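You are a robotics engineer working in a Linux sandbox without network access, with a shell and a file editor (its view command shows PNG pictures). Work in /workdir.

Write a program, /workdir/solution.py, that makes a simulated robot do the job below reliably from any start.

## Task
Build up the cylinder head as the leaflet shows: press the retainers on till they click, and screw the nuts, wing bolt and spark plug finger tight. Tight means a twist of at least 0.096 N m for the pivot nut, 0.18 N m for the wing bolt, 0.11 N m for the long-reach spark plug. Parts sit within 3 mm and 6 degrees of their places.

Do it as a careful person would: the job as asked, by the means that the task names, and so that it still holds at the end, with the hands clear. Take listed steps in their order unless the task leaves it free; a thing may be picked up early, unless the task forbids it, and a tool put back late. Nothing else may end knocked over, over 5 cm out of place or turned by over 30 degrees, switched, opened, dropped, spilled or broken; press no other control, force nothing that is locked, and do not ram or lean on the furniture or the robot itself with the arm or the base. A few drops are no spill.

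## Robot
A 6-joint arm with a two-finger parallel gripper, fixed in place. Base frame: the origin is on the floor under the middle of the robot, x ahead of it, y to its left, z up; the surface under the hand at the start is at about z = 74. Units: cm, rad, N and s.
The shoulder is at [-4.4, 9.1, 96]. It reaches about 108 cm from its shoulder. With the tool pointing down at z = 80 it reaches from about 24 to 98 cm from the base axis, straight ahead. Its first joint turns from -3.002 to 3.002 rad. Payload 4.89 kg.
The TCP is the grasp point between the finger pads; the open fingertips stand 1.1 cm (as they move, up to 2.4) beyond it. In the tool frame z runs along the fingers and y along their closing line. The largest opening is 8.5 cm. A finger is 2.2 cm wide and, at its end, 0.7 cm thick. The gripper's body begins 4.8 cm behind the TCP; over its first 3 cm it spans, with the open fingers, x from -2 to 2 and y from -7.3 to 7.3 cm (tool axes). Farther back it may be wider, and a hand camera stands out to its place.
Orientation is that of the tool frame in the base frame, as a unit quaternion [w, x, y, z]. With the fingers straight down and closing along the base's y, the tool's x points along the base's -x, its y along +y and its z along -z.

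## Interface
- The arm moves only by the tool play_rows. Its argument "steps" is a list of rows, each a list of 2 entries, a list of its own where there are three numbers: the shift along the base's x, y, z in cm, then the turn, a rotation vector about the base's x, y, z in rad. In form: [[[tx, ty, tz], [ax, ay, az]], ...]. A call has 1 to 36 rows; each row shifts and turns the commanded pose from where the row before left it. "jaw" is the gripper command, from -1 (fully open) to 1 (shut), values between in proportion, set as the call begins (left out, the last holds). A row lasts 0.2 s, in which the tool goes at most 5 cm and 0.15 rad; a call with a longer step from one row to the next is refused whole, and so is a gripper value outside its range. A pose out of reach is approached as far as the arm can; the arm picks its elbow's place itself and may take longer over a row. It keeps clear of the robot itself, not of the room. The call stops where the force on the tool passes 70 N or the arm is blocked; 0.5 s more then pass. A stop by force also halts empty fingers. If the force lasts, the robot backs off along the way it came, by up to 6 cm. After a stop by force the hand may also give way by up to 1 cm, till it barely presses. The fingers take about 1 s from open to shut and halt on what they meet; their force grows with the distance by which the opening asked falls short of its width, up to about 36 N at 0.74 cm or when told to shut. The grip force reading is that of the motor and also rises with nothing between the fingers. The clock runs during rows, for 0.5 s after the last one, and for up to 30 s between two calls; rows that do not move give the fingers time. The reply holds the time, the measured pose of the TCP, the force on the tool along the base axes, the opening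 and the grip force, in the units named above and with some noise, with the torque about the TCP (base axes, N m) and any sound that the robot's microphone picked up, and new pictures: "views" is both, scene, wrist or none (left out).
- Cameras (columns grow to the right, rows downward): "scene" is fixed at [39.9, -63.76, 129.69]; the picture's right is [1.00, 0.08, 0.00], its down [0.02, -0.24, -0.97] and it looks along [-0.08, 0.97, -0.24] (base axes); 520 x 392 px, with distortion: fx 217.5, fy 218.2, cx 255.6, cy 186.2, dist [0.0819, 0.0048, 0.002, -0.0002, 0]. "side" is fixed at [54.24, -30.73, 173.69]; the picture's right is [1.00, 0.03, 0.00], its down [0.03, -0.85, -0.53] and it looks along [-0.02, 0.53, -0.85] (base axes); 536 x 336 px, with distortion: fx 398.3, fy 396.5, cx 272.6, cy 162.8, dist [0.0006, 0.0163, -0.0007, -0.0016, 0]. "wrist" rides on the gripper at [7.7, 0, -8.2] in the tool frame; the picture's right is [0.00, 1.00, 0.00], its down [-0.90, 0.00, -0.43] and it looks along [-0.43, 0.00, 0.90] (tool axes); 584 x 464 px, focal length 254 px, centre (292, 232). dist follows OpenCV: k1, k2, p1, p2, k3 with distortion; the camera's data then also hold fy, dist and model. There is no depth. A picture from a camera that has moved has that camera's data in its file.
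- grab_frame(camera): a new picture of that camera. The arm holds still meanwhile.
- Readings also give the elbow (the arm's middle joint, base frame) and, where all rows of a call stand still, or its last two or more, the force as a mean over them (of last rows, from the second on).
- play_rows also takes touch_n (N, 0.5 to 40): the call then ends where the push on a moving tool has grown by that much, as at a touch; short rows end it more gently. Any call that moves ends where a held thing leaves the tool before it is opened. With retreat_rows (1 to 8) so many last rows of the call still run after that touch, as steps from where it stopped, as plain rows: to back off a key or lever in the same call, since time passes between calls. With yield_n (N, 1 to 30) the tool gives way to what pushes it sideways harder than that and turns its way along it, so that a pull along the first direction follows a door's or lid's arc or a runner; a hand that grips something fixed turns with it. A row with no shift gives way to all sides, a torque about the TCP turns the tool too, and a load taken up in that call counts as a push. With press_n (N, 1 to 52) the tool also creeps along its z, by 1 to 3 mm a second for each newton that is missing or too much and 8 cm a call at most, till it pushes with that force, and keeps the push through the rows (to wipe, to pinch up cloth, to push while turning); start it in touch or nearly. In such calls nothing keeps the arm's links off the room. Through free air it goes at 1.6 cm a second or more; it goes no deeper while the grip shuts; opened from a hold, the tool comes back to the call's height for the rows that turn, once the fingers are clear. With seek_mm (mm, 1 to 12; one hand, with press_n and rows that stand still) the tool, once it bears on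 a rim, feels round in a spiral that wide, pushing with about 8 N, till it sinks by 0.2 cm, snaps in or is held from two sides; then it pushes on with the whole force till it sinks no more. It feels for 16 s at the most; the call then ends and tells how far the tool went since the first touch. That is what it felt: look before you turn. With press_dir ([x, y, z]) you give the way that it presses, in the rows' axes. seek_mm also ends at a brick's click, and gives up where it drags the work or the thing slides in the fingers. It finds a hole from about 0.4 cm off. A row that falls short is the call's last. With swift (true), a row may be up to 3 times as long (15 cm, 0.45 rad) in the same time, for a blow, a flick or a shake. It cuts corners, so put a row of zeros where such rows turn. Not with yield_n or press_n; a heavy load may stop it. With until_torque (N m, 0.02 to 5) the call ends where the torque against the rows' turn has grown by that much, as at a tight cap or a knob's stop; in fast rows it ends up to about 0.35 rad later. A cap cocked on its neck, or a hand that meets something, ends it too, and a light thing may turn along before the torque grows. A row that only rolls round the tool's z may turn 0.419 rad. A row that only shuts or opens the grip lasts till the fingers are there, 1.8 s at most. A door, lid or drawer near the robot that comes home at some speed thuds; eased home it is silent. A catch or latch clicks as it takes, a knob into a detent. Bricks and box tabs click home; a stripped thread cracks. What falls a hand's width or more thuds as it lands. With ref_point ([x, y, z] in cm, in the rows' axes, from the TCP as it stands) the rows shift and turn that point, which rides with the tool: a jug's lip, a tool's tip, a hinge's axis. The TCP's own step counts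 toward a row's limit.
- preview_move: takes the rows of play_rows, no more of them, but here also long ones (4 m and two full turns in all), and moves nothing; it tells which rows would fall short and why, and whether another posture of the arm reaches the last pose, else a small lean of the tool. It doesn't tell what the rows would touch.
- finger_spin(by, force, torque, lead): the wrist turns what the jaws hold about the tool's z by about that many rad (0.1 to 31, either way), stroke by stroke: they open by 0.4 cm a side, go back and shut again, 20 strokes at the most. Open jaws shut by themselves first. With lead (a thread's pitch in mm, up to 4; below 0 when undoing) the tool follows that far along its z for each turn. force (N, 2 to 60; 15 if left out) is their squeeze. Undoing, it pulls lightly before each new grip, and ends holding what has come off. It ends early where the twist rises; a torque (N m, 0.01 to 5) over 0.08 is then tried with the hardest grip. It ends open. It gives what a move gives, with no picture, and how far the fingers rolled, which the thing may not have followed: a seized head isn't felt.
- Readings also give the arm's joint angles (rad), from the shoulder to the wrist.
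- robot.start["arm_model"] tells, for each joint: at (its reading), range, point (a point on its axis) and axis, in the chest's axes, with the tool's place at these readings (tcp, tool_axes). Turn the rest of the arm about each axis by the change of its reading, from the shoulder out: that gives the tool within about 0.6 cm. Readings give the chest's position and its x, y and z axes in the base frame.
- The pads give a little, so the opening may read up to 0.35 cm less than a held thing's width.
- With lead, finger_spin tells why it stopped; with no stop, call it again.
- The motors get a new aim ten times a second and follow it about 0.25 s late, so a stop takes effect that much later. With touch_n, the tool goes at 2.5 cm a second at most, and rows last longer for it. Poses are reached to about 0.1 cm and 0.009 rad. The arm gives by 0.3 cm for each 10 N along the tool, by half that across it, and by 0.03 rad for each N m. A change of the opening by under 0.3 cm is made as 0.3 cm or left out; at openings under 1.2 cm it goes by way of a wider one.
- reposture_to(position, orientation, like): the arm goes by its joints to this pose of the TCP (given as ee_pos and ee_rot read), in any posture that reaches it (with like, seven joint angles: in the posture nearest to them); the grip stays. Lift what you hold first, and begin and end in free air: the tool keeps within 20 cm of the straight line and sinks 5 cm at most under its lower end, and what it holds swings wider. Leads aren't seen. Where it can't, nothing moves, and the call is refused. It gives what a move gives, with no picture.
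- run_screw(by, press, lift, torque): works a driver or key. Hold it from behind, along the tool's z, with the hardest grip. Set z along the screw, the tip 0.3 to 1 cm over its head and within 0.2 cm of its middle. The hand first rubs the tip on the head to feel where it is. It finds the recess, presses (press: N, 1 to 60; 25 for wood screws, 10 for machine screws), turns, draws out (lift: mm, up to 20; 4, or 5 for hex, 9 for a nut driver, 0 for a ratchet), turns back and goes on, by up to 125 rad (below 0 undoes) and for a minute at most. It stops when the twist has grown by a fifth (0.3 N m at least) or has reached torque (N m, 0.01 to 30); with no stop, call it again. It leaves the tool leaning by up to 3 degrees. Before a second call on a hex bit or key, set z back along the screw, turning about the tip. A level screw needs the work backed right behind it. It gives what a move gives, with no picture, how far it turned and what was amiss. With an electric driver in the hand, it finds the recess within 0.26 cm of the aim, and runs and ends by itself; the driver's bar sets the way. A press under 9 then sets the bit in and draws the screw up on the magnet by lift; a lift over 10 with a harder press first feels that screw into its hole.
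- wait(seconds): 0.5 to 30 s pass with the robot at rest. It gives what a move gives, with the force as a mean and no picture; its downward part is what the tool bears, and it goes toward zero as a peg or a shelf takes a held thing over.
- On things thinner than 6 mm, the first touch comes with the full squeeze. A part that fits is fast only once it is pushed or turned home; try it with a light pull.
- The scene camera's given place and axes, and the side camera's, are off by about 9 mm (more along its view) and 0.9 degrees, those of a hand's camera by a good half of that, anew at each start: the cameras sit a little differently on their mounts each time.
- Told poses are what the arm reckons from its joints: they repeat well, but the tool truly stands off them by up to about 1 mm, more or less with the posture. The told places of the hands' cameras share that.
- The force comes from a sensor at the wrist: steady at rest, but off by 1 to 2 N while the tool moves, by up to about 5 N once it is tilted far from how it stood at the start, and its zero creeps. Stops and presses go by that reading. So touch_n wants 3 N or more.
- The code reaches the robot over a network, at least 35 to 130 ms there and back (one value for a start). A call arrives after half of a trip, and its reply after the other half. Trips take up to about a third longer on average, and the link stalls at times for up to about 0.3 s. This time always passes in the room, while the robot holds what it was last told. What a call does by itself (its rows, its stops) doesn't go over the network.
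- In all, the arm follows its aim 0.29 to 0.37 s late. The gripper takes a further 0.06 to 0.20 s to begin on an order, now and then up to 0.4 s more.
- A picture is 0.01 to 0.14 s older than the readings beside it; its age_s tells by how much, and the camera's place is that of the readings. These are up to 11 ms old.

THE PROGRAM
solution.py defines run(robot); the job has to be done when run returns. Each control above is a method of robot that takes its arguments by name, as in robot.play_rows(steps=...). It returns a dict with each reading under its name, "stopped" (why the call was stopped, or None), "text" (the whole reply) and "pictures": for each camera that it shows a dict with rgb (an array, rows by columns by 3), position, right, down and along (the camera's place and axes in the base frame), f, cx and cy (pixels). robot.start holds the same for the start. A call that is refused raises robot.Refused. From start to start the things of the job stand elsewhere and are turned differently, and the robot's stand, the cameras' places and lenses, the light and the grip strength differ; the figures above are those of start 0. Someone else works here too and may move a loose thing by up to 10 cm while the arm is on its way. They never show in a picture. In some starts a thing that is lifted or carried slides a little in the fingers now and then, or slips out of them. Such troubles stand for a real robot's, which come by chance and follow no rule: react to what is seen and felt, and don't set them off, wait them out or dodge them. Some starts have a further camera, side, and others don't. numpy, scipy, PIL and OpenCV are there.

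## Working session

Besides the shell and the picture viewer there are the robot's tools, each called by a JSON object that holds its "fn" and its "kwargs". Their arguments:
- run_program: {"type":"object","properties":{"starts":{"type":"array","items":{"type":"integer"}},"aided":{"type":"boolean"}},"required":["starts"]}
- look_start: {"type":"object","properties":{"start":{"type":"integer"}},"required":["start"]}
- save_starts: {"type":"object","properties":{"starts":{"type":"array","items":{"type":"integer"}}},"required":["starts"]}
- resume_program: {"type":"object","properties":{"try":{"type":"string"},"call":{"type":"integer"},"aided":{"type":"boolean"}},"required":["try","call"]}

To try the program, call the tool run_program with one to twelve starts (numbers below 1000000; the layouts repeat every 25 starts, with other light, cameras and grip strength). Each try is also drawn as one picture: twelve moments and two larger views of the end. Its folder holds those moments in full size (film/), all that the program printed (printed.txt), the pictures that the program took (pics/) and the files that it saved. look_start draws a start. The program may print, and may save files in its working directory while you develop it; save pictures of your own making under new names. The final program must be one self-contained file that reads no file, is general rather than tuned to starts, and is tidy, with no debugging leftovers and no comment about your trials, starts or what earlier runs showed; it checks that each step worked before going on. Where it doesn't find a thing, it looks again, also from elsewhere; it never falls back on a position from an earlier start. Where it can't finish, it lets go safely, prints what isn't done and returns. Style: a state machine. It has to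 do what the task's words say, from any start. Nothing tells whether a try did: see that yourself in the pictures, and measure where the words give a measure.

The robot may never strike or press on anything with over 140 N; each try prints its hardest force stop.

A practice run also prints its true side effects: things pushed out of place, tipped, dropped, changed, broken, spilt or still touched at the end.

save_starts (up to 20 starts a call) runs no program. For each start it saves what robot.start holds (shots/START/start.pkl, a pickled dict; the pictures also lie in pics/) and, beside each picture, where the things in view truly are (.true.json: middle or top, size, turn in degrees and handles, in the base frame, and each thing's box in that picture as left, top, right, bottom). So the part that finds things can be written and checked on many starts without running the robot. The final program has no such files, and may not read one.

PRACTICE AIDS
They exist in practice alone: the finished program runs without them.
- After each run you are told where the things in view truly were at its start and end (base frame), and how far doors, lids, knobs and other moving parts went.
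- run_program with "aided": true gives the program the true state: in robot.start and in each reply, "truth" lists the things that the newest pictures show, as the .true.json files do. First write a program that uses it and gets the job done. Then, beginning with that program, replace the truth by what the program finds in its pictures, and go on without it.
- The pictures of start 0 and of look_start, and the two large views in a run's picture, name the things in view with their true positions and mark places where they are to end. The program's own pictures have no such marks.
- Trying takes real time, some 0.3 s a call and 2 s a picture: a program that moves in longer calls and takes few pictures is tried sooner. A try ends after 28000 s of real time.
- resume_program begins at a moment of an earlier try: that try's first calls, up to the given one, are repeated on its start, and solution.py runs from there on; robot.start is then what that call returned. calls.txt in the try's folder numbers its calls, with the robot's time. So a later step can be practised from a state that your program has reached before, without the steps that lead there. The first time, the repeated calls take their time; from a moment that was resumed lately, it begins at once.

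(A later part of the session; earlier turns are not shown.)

View /workdir/runs/004_start1/film.png

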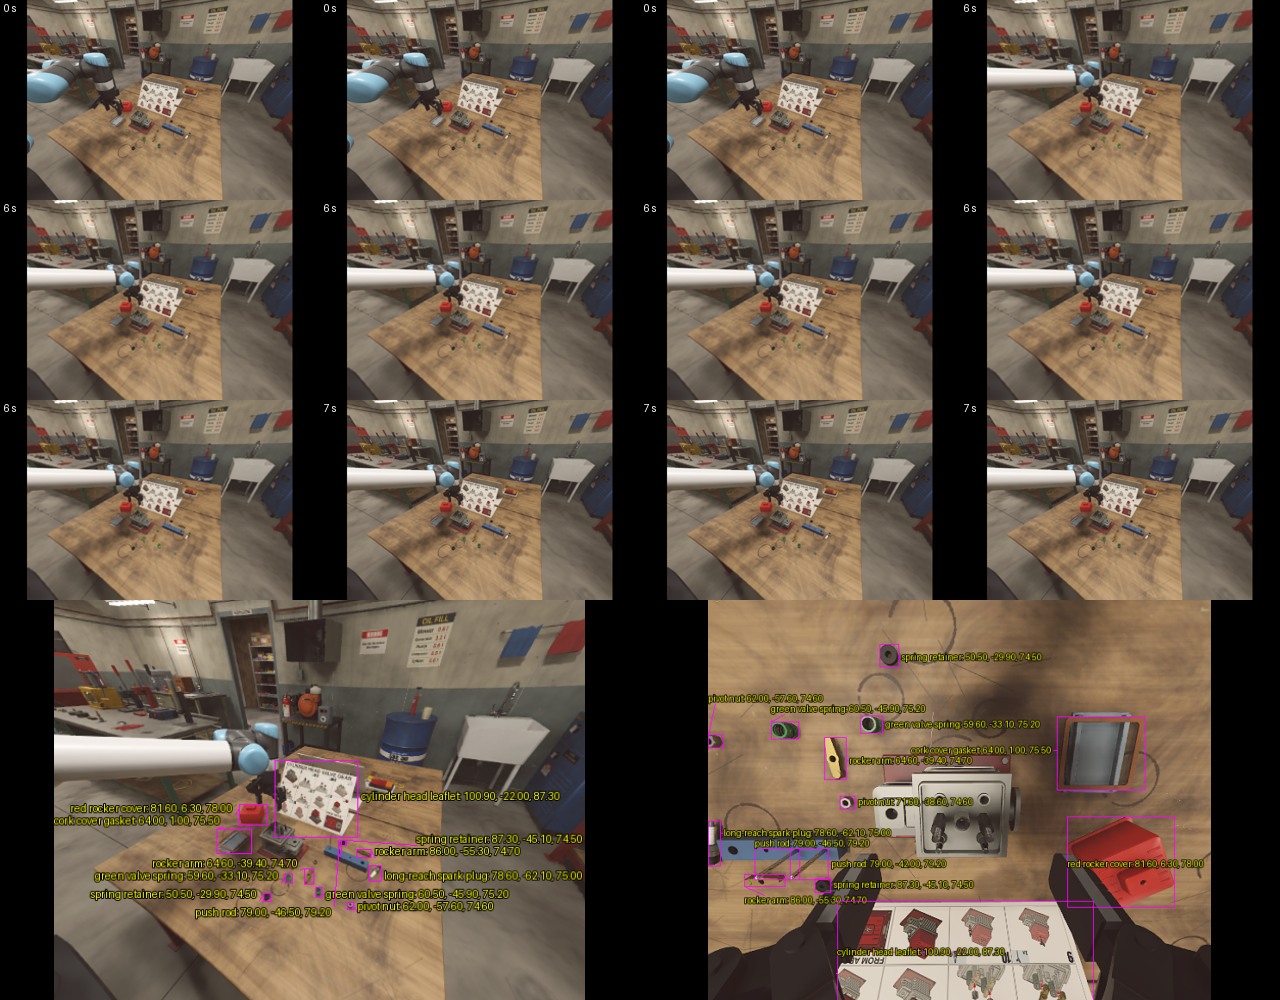

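View /tmp/v2.png

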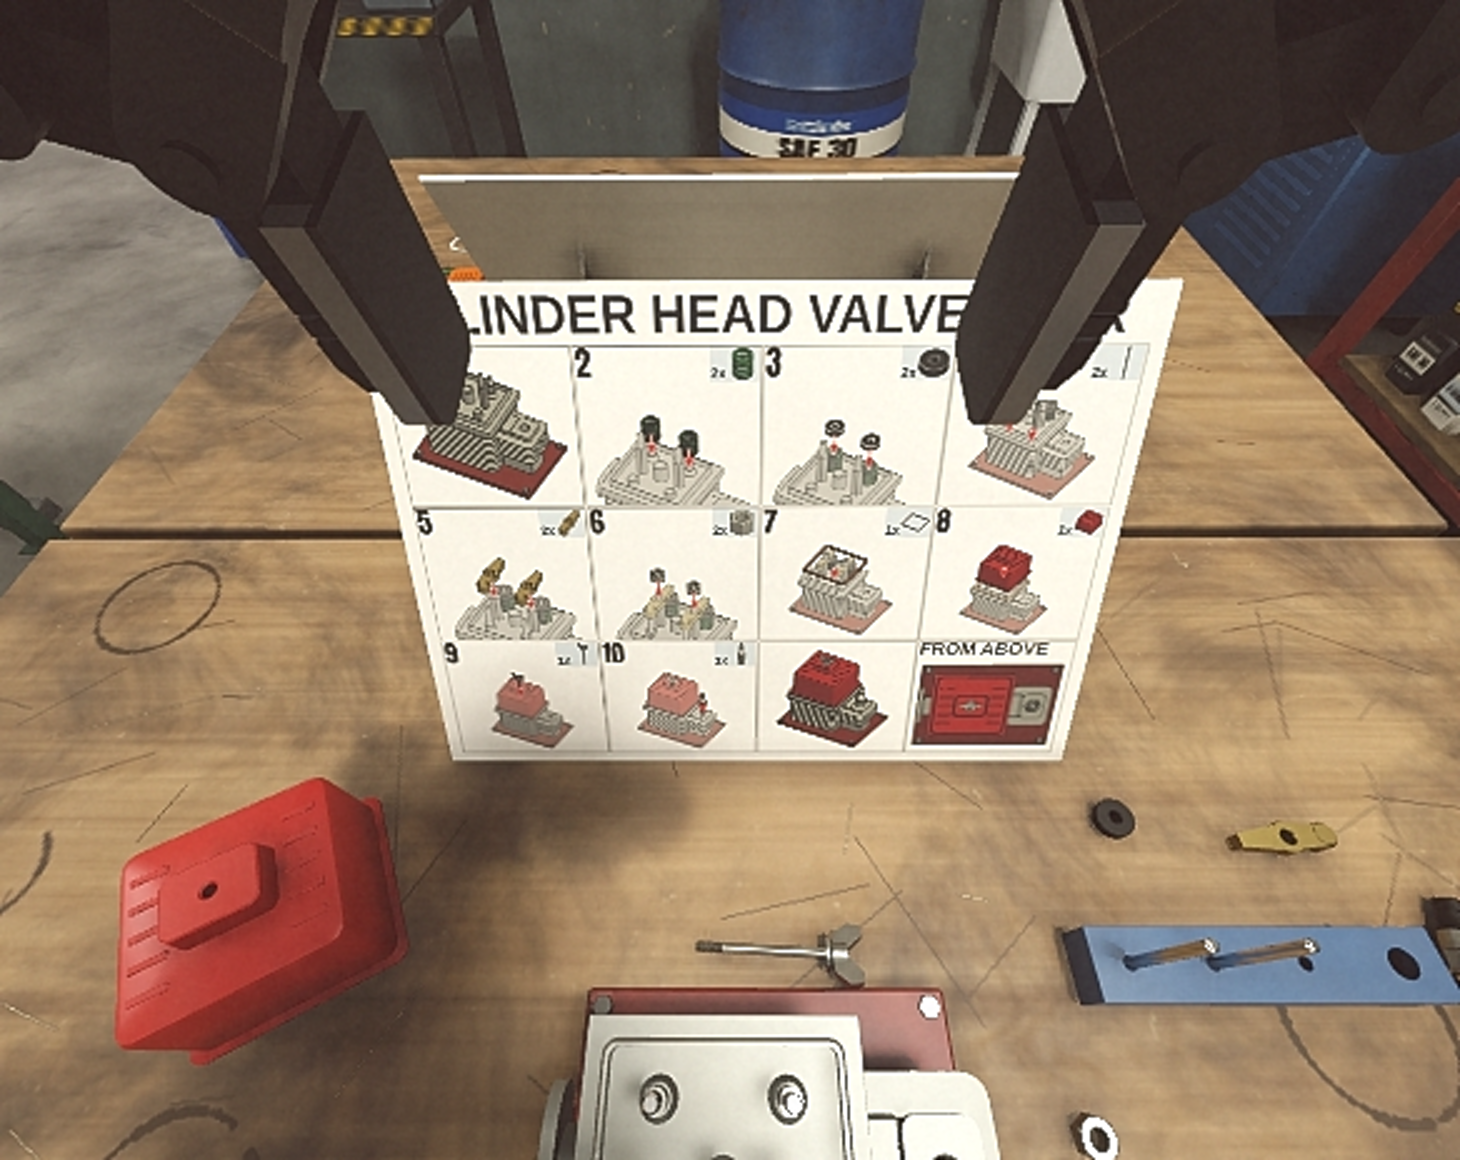

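```bash
cd /workdir; mkdir -p dev; cat > dev/tools.py <<'EOF'
import numpy as np, cv2, json, glob, pickle
def load(path):
    c = json.load(open(path.replace('.png','.json')))
    c['rgb'] = cv2.imread(path)[...,::-1].copy()
    for k in ('position','right','down','along'): c[k]=np.array(c[k],float)
    return c
def ray(c,u,v):
    d = c['along'] + c['right']*(u-c['cx'])/c['f'] + c['down']*(v-c['cy'])/c['f']
    return d/np.linalg.norm(d)
def proj(c,P):
    d=np.asarray(P,float)-c['position']
    z=d@c['along']
    return np.stack([c['cx']+c['f']*(d@c['right'])/z, c['cy']+c['f']*(d@c['down'])/z],-1)
def onz(c,u,v,z):
    d=ray(c,u,v); return c['position']+d*(z-c['position'][2])/d[2]
def tri(obs):
    A=np.zeros((3,3)); b=np.zeros(3)
    for c,u,v in obs:
        d=ray(c,u,v); M=np.eye(3)-np.outer(d,d); A+=M; b+=M@c['position']
    P=np.linalg.solve(A,b)
    return P,[np.round(proj(c,P)-[u,v],1) for c,u,v in obs]
def sheet(paths,out,cols=3,scale=1,flip=False,crop=None):
    ims=[]
    for p in paths:
        im=cv2.imread(p)
        if crop: im=im[crop[1]:crop[3],crop[0]:crop[2]]
        if flip: im=im[::-1,::-1]
        im=cv2.resize(im,None,fx=scale,fy=scale,interpolation=cv2.INTER_CUBIC)
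        cv2.putText(im,p.split('/')[-1][:-4],(5,18),0,0.6,(0,255,255),2)
        ims.append(im)
    h=max(i.shape[0] for i in ims); w=max(i.shape[1] for i in ims)
    rows=-(-len(ims)//cols)
    S=np.zeros((rows*h,cols*w,3),np.uint8)
    for k,im in enumerate(ims): S[k//cols*h:k//cols*h+im.shape[0],k%cols*w:k%cols*w+im.shape[1]]=im
    cv2.imwrite(out,S)
EOF
python3 -c "
import sys; sys.path.insert(0,'dev')
from tools import *
c=load('runs/004_start1/pics/002_wrist.png')
f=lambda x,y:(584-x/2.5,464-y/2.5)
for p in [(453,759),(1062,759)]: print(onz(c,*f(*p),74.3))
print(ray(c,*f(1183,279)),c['position'])
import json
for i in range(25):
    T={}
    L=[]
    for f in glob.glob(f'shots/{i}/pics/*.true.json'):
        for t in json.load(open(f))['things']:
            k=(t['name'],tuple(t['centre']))
            T[k]=t
    s=pickle.load(open(f'shots/{i}/start.pkl','rb'))
    print(i,len(T),s['ee_pos'],list(s['pictures']),sorted(set(k[0] for k in T))[:20] if i==0 else '', [(t['name'][:8],t['size'],t['tilt'],t['foot_top_z']) for t in T.values() if t['name'] in('wing bolt','cylinder head leaflet','red rocker cover')])
"
```

```text
[92.0642555  -0.32640523 74.3       ]
[ 91.98227679 -43.60216234  74.3       ]
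[ 0.74356227 -0.54303314 -0.39016683] [ 75.05 -20.01 117.98]
0 14 [32.53, 50.5, 113.16] ['scene', 'wrist', 'side'] ['cork cover gasket', 'green valve spring', 'long-reach spark plug', 'pivot nut', 'push rod', 'red rocker cover', 'rocker arm', 'spring retainer', 'wing bolt'] [('red rock', [11.4, 10.6, 8.1], 0, [74.0, 82.1]), ('wing bol', [3.6, 1.8, 9.7], 85, [73.4, 76.0])]
1 14 [48.41, -23.0, 108.82] ['scene', 'wrist', 'side']  [('red rock', [11.4, 10.6, 8.1], 0, [74.0, 82.1]), ('wing bol', [3.6, 1.8, 9.7], 85, [72.6, 76.7])]
2 14 [28.37, -33.68, 110.0] ['scene', 'wrist', 'side']  [('red rock', [11.4, 10.6, 8.1], 0, [74.0, 82.1]), ('wing bol', [3.6, 1.8, 9.7], 85, [73.4, 76.0])]
3 14 [61.72, 11.04, 112.95] ['scene', 'wrist', 'side']  [('red rock', [11.4, 10.6, 8.1], 0, [74.0, 82.1]), ('wing bol', [3.6, 1.8, 9.7], 85, [73.4, 76.0])]
4 14 [45.89, 9.25, 114.86] ['scene', 'wrist', 'side']  [('red rock', [11.4, 10.6, 8.1], 0, [74.0, 82.1]), ('wing bol', [3.6, 1.8, 9.7], 85, [73.4, 76.0])]
5 14 [61.96, -5.57, 109.01] ['scene', 'wrist', 'side']  [('red rock', [11.4, 10.6, 8.1], 0, [74.0, 82.1]), ('wing bol', [3.6, 1.8, 9.7], 85, [73.4, 76.0])]
6 14 [33.7, 49.24, 114.01] ['scene', 'wrist', 'side']  [('red rock', [11.4, 10.6, 8.1], 0, [74.0, 82.1]), ('wing bol', [3.6, 1.8, 9.7], 85, [73.4, 76.0])]
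7 14 [27.49, 35.08, 115.44] ['scene', 'wrist', 'side']  [('red rock', [11.4, 10.6, 8.1], 0, [74.0, 82.1]), ('wing bol', [3.6, 1.8, 9.7], 85, [73.4, 76.0])]
8 14 [56.02, 2.08, 111.61] ['scene', 'wrist', 'side']  [('red rock', [11.4, 10.6, 8.1], 0, [74.0, 82.1]), ('wing bol', [3.6, 1.8, 9.7], 85, [73.4, 76.0])]
9 15 [61.38, 9.14, 113.62] ['scene', 'wrist', 'side']  [('red rock', [11.4, 10.6, 8.1], 0, [74.0, 82.1]), ('wing bol', [3.6, 1.8, 9.7], 85, [72.7, 76.7]), ('cylinder', [42.0, 19.3, 26.5], 0, [74.0, 100.5])]
10 14 [56.89, -29.88, 113.19] ['scene', 'wrist', 'side']  [('red rock', [11.4, 10.6, 8.1], 0, [74.0, 82.1]), ('wing bol', [3.6, 1.8, 9.7], 85, [73.4, 76.0])]
11 14 [53.76, -15.71, 112.44] ['scene', 'wrist', 'side']  [('red rock', [11.4, 10.6, 8.1], 0, [74.0, 82.1]), ('wing bol', [3.6, 1.8, 9.7], 85, [73.4, 76.0])]
12 14 [59.06, -1.52, 115.01] ['scene', 'wrist', 'side']  [('red rock', [11.4, 10.6, 8.1], 0, [74.0, 82.1]), ('wing bol', [3.6, 1.8, 9.7], 85, [73.4, 76.0])]
13 14 [51.2, -1.35, 115.97] ['scene', 'wrist', 'side']  [('red rock', [11.4, 10.6, 8.1], 0, [74.0, 82.1]), ('wing bol', [3.6, 1.8, 9.7], 85, [73.4, 76.0])]
14 14 [13.44, 56.36, 110.34] ['scene', 'wrist', 'side']  [('red rock', [11.4, 10.6, 8.1], 0, [74.0, 82.1]), ('wing bol', [3.6, 1.8, 9.7], 85, [73.4, 76.0])]
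15 15 [53.8, -13.82, 106.97] ['scene', 'wrist', 'side']  [('red rock', [11.4, 10.6, 8.1], 0, [74.0, 82.1]), ('wing bol', [3.6, 1.8, 9.7], 85, [73.4, 76.0]), ('cylinder', [42.0, 19.3, 26.5], 0, [74.0, 100.5])]
16 14 [36.29, 25.64, 115.5] ['scene', 'wrist', 'side']  [('red rock', [11.4, 10.6, 8.1], 0, [74.0, 82.1]), ('wing bol', [3.6, 1.8, 9.7], 85, [73.4, 76.0])]
17 14 [53.27, 17.37, 107.52] ['scene', 'wrist', 'side']  [('red rock', [11.4, 10.6, 8.1], 0, [74.0, 82.1]), ('wing bol', [3.6, 1.8, 9.7], 85, [73.4, 76.0])]
18 14 [36.34, 36.02, 110.16] ['scene', 'wrist', 'side']  [('red rock', [11.4, 10.6, 8.1], 0, [74.0, 82.1]), ('wing bol', [3.6, 1.8, 9.7], 85, [73.4, 76.0])]
19 14 [48.91, 19.19, 114.6] ['scene', 'wrist', 'side']  [('red rock', [11.4, 10.6, 8.1], 0, [74.0, 82.1]), ('wing bol', [3.6, 1.8, 9.7], 85, [73.4, 76.0])]
20 14 [55.18, -9.63, 112.07] ['scene', 'wrist', 'side']  [('red rock', [11.4, 10.6, 8.1], 0, [74.0, 82.1]), ('wing bol', [3.6, 1.8, 9.7], 85, [73.4, 76.0])]
21 14 [55.85, -5.14, 107.75] ['scene', 'wrist', 'side']  [('red rock', [11.4, 10.6, 8.1], 0, [74.0, 82.1]), ('wing bol', [3.6, 1.8, 9.7], 85, [73.4, 76.0])]
22 14 [55.15, 10.07, 113.04] ['scene', 'wrist', 'side']  [('red rock', [11.4, 10.6, 8.1], 0, [74.0, 82.1]), ('wing bol', [3.6, 1.8, 9.7], 85, [72.6, 76.7])]
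23 14 [55.3, -9.21, 109.9] ['scene', 'wrist', 'side']  [('red rock', [11.4, 10.6, 8.1], 0, [74.0, 82.1]), ('wing bol', [3.6, 1.8, 9.7], 85, [73.4, 76.0])]
24 14 [55.84, -4.35, 116.32] ['scene', 'wrist', 'side']  [('red rock', [11.4, 10.6, 8.1], 0, [74.0, 82.1]), ('wing bol', [3.6, 1.8, 9.7], 85, [73.4, 76.0])]
```

```bash
cd /workdir; cat > dev/xbase.py <<'EOF'
import numpy as np, cv2, pickle
from scipy.spatial.transform import Rotation as Rot

def R_of(q): return Rot.from_quat([q[1],q[2],q[3],q[0]]).as_matrix()
DOWN = np.diag([-1.,1,-1])
def Rz(a): return Rot.from_rotvec([0,0,a]).as_matrix()
Z3=[[0,0,0],[0,0,0]]
class X:
    def __init__(s, robot):
        s.robot=robot; s.r=robot.start; s.n=0
    @property
    def p(s): return np.array(s.r['ee_pos'],float)
    @property
    def R(s): return R_of(s.r['ee_rot'])
    def log(s,tag=''):
        r=s.r
        skip=('joint','elbow','chest')
        print(tag, ' | '.join(l for l in r['text'].split('\n') if not l.startswith(skip)), '| STOP', r['stopped'])
    def rows(s, rows, tag='', **kw):
        s.r = s.robot.play_rows(steps=[[list(map(float,a)),list(map(float,b))] for a,b in rows], **kw); s.log(tag); return s.r
    def goto(s, p, R=None, v=4.5, tag='', still=2, **kw):
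        if R is None: R=s.R
        rv = Rot.from_matrix(R @ s.R.T).as_rotvec(); d = np.array(p)-s.p
        n = int(max(1, np.ceil(max(np.linalg.norm(d)/v, np.linalg.norm(rv)/0.14))))
        rows = [[d/n, rv/n]]*n + [Z3]*still
        while rows:
            k = dict(kw)
            if len(rows)>36: k.pop('views',None)
            s.rows(rows[:36], tag, **k); rows = rows[36:]
            if s.r['stopped']: break
        return s.r
    def jaw(s,w,n=6,**kw):
        return s.rows([Z3]*n,'jaw %.2f'%w,jaw=float(np.clip(1-2*w/8.5,-1,1)),**kw)
    def campose(s,pos, along, right):
        along = np.array(along,float); along/=np.linalg.norm(along)
        right = np.array(right,float); right -= along*(right@along); right/=np.linalg.norm(right)
        down = np.cross(along,right)
        C = np.array([right,down,along]).T
        Ct = np.array([[0,1,0],[-0.9031,0,-0.4294],[-0.4294,0,0.9031]]).T
        R = C @ Ct.T
        return np.array(pos) - R @ np.array([7.7,0,-8.2]), R
    def camview(s,pos, along, right):
        return s.goto(*s.campose(pos,along,right),views='wrist')
    def lookat(s,P,dist,along,right):
        along=np.array(along,float); along/=np.linalg.norm(along)
        return s.camview(np.array(P)-along*dist,along,right)
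EOF
cat > dev/x1.py <<'EOF'
def run(robot):
    x=X(robot)
    up=np.array([19.3,0,26.5])/32.8; B=np.array([91.3,-22,74.0])
    x.goto([70,-20,112])
    for row,h in enumerate([22.5,13.5]):
        for y in ([15,5,-5,-15] if row==0 else [-15,-5,5,15]):
            x.lookat(B+up*(h+1)+[0,y,0],15.5,[0.72,0,-0.69],[0,1,0])
    for y in [15,5,-5,-15]:
        x.lookat(B+up*6+[0,y,0],18,[0.45,0,-0.89],[0,1,0])
    x.goto(x.p+[0,0,15])
    H=np.array([71,-21,88.])
    for al,ri in [([0,0,-1],[0,1,0]),([0.4,0,-1],[0,1,0]),([1,0,-1],[0,1,0]),([0.7,0.7,-1],[-0.7,0.7,0]),([0,1,-1],[-1,0,0]),([0,0.3,-1],[-1,0,0]),([0.5,-0.5,-1],[0.7,0.7,0]),([0,-1,-1],[1,0,0]),([0,-0.3,-1],[1,0,0])]:
        x.lookat(H,20,al,ri)
EOF
cat dev/xbase.py dev/x1.py > solution.py
```

```text
(no output)
```

{"fn": "run_program", "kwargs": {"starts": [1], "aided": true}}

```text
start 1: the program ran to its end; ended at 43 s after 23 calls; force stops 0; side effects: none; picture: runs/005_start1/film.png
truly, at the start (base frame, cm): green valve spring middle [59.6, -33.1, 75.2], turned -158.0 degrees; push rod middle [79.0, -42.0, 79.2], turned -90.0 degrees; rocker arm middle [64.6, -39.4, 74.7], turned 96.0 degrees; green valve spring middle [60.5, -45.9, 75.2], turned 30.0 degrees; push rod middle [79.0, -46.5, 79.2], turned -90.0 degrees; rocker arm middle [86.0, -55.3, 74.7], turned 4.0 degrees; cork cover gasket middle [64.0, 1.0, 75.5], turned -90.0 degrees; red rocker cover middle [81.6, 6.3, 78.0], turned 118.0 degrees; spring retainer middle [50.5, -29.9, 74.5], turned -67.0 degrees; pivot nut middle [62.0, -57.6, 74.6], turned 73.0 degrees; spring retainer middle [87.3, -45.1, 74.5], turned 55.0 degrees; pivot nut middle [71.6, -38.6, 74.6], turned 125.0 degrees; wing bolt middle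 [79.8, -23.0, 74.7], turned -6.0 degrees; long-reach spark plug middle [78.6, -62.1, 75.0], turned -106.0 degrees
truly, at the end (base frame, cm): green valve spring middle [59.6, -33.1, 75.2], turned -158.0 degrees; push rod middle [79.0, -42.0, 79.2], turned -90.0 degrees; rocker arm middle [64.6, -39.4, 74.7], turned 96.0 degrees; green valve spring middle [60.5, -45.9, 75.2], turned 30.0 degrees; push rod middle [79.0, -46.5, 79.2], turned -90.0 degrees; rocker arm middle [86.0, -55.3, 74.7], turned 4.0 degrees; cork cover gasket middle [64.0, 1.0, 75.5], turned -90.0 degrees; red rocker cover middle [81.6, 6.3, 78.0], turned 118.0 degrees; spring retainer middle [50.5, -29.9, 74.5], turned -67.0 degrees; pivot nut middle [62.0, -57.6, 74.6], turned 73.0 degrees; spring retainer middle [87.3, -45.1, 74.5], turned 55.0 degrees; pivot nut middle [71.6, -38.6, 74.6], turned 125.0 degrees; wing bolt middle [79.8, -23.0, 74.7], turned -6.0 degrees; long-reach spark plug middle [78.6, -62.1, 75.0], turned -106.0 degrees; cylinder head leaflet middle [100.9, -22.0, 87.3], turned -90.0 degrees
2 | gripper_force: 0.1 | out of reach, approached as far as the arm can: row 1 (row 1: joint 3 at its end (1 is at the shoulder); short by 2.6 cm and 0.017 rad) | STOP None
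 t: 21.8 | ee_pos: [94.09, -26.92, 88.06] | ee_rot: [0.02, 0.001, 1.0, -0.003] | wrist_force: [-0.4, 0.8, 0.2] | torque: [-0.1, -0.05, -0.01] | width: 8.52 | gripper_force: 0.1 | out of reach, approached as far as the arm can: row 1 (row 1: joint 3 at its end (1 is at the shoulder); short by 2.5 cm and 0.0 rad) | STOP None
 t: 24.1 | ee_pos: [74.4, -20.97, 97.31] | ee_rot: [-0.217, 0.0, 0.976, 0.0] | wrist_force: [1.4, 0.0, -0.6] | mean force: [0.51, 0.38, -0.22] | torque: [0.0, 0.21, 0.0] | width: 8.52 | gripper_force: 0.2 | STOP None
 t: 25.9 | ee_pos: [70.74, -21.04, 97.88] | ee_rot: [-0.033, 0.001, 0.999, 0.001] | wrist_force: [0.1, 0.1, 0.5] | mean force: [0.13, 0.15, 0.34] | torque: [-0.02, 0.0, 0.01] | width: 8.52 | gripper_force: 0.0 | STOP None
 t: 27.7 | ee_pos: [66.84, -21.01, 97.08] | ee_rot: [0.17, 0.001, 0.985, 0.001] | wrist_force: [0.3, -0.2, 0.6] | mean force: [0.02, 0.13, 0.83] | torque: [0.01, 0.07, 0.0] | width: 8.52 | gripper_force: 0.0 | STOP None
 t: 30.1 | ee_pos: [68.13, -23.84, 97.0] | ee_rot: [0.156, -0.379, 0.91, 0.062] | wrist_force: [-0.7, 0.1, 0.9] | mean force: [-0.68, 0.17, 0.78] | torque: [-0.08, -0.06, -0.04] | width: 8.52 | gripper_force: 0.1 | STOP None
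 t: 32.4 | ee_pos: [71.0, -25.17, 96.99] | ee_rot: [-0.12, 0.697, -0.697, -0.121] | wrist_force: [-0.7, -0.1, 0.1] | mean force: [-0.64, 0.06, 0.09] | torque: [-0.01, -0.1, -0.04] | width: 8.52 | gripper_force: 0.0 | STOP None
 t: 34.4 | ee_pos: [71.02, -20.4, 97.89] | ee_rot: [0.057, 0.705, -0.704, 0.056] | wrist_force: [0.2, -0.5, 0.8] | mean force: [0.29, -0.46, 0.71] | torque: [0.07, 0.02, 0.01] | width: 8.52 | gripper_force: 0.1 | STOP None
 t: 39.0 | ee_pos: [69.17, -19.21, 97.52] | ee_rot: [0.08, 0.38, 0.921, -0.032] | wrist_force: [-0.3, -0.2, 0.5] | mean force: [-0.23, -0.07, 0.46] | torque: [0.03, -0.04, 0.02] | width: 8.52 | gripper_force: 0.0 | STOP None
 t: 41.3 | ee_pos: [70.91, -16.86, 97.01] | ee_rot: [0.12, 0.7, 0.693, -0.123] | wrist_force: [0.2, 1.1, 0.5] | mean force: [0.18, 0.86, 0.39] | torque: [-0.14, 0.04, 0.01] | width: 8.52 | gripper_force: 0.1 | STOP None
 t: 43.3 | ee_pos: [71.02, -21.65, 97.91] | ee_rot: [-0.051, 0.704, 0.706, 0.056] | wrist_force: [0.4, 1.3, 1.6] | mean force: [0.08, 1.09, 0.74] | torque: [-0.23, 0.05, 0.01] | width: 8.52 | gripper_force: 0.0 | STOP None
```

```bash
cd /workdir; python3 -c "
import sys; sys.path.insert(0,'dev')
from tools import *
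P=sorted(glob.glob('runs/005_start1/pics/*wrist.png'))
print(P)
sheet(P[1:5],'/tmp/a.png',2,1.6,True)
sheet(P[5:9],'/tmp/b.png',2,1.6,True)
sheet(P[9:13],'/tmp/c.png',2,1.6,True)
sheet(P[13:17],'/tmp/d.png',2,1.6,True)
sheet(P[17:],'/tmp/e.png',2,1.6,True)
"
```

```text
['runs/005_start1/pics/000_wrist.png', 'runs/005_start1/pics/002_wrist.png', 'runs/005_start1/pics/003_wrist.png', 'runs/005_start1/pics/005_wrist.png', 'runs/005_start1/pics/006_wrist.png', 'runs/005_start1/pics/007_wrist.png', 'runs/005_start1/pics/008_wrist.png', 'runs/005_start1/pics/010_wrist.png', 'runs/005_start1/pics/011_wrist.png', 'runs/005_start1/pics/012_wrist.png', 'runs/005_start1/pics/014_wrist.png', 'runs/005_start1/pics/015_wrist.png', 'runs/005_start1/pics/016_wrist.png', 'runs/005_start1/pics/019_wrist.png', 'runs/005_start1/pics/020_wrist.png', 'runs/005_start1/pics/021_wrist.png', 'runs/005_start1/pics/023_wrist.png', 'runs/005_start1/pics/024_wrist.png', 'runs/005_start1/pics/025_wrist.png', 'runs/005_start1/pics/027_wrist.png', 'runs/005_start1/pics/028_wrist.png', 'runs/005_start1/pics/030_wrist.png']
```

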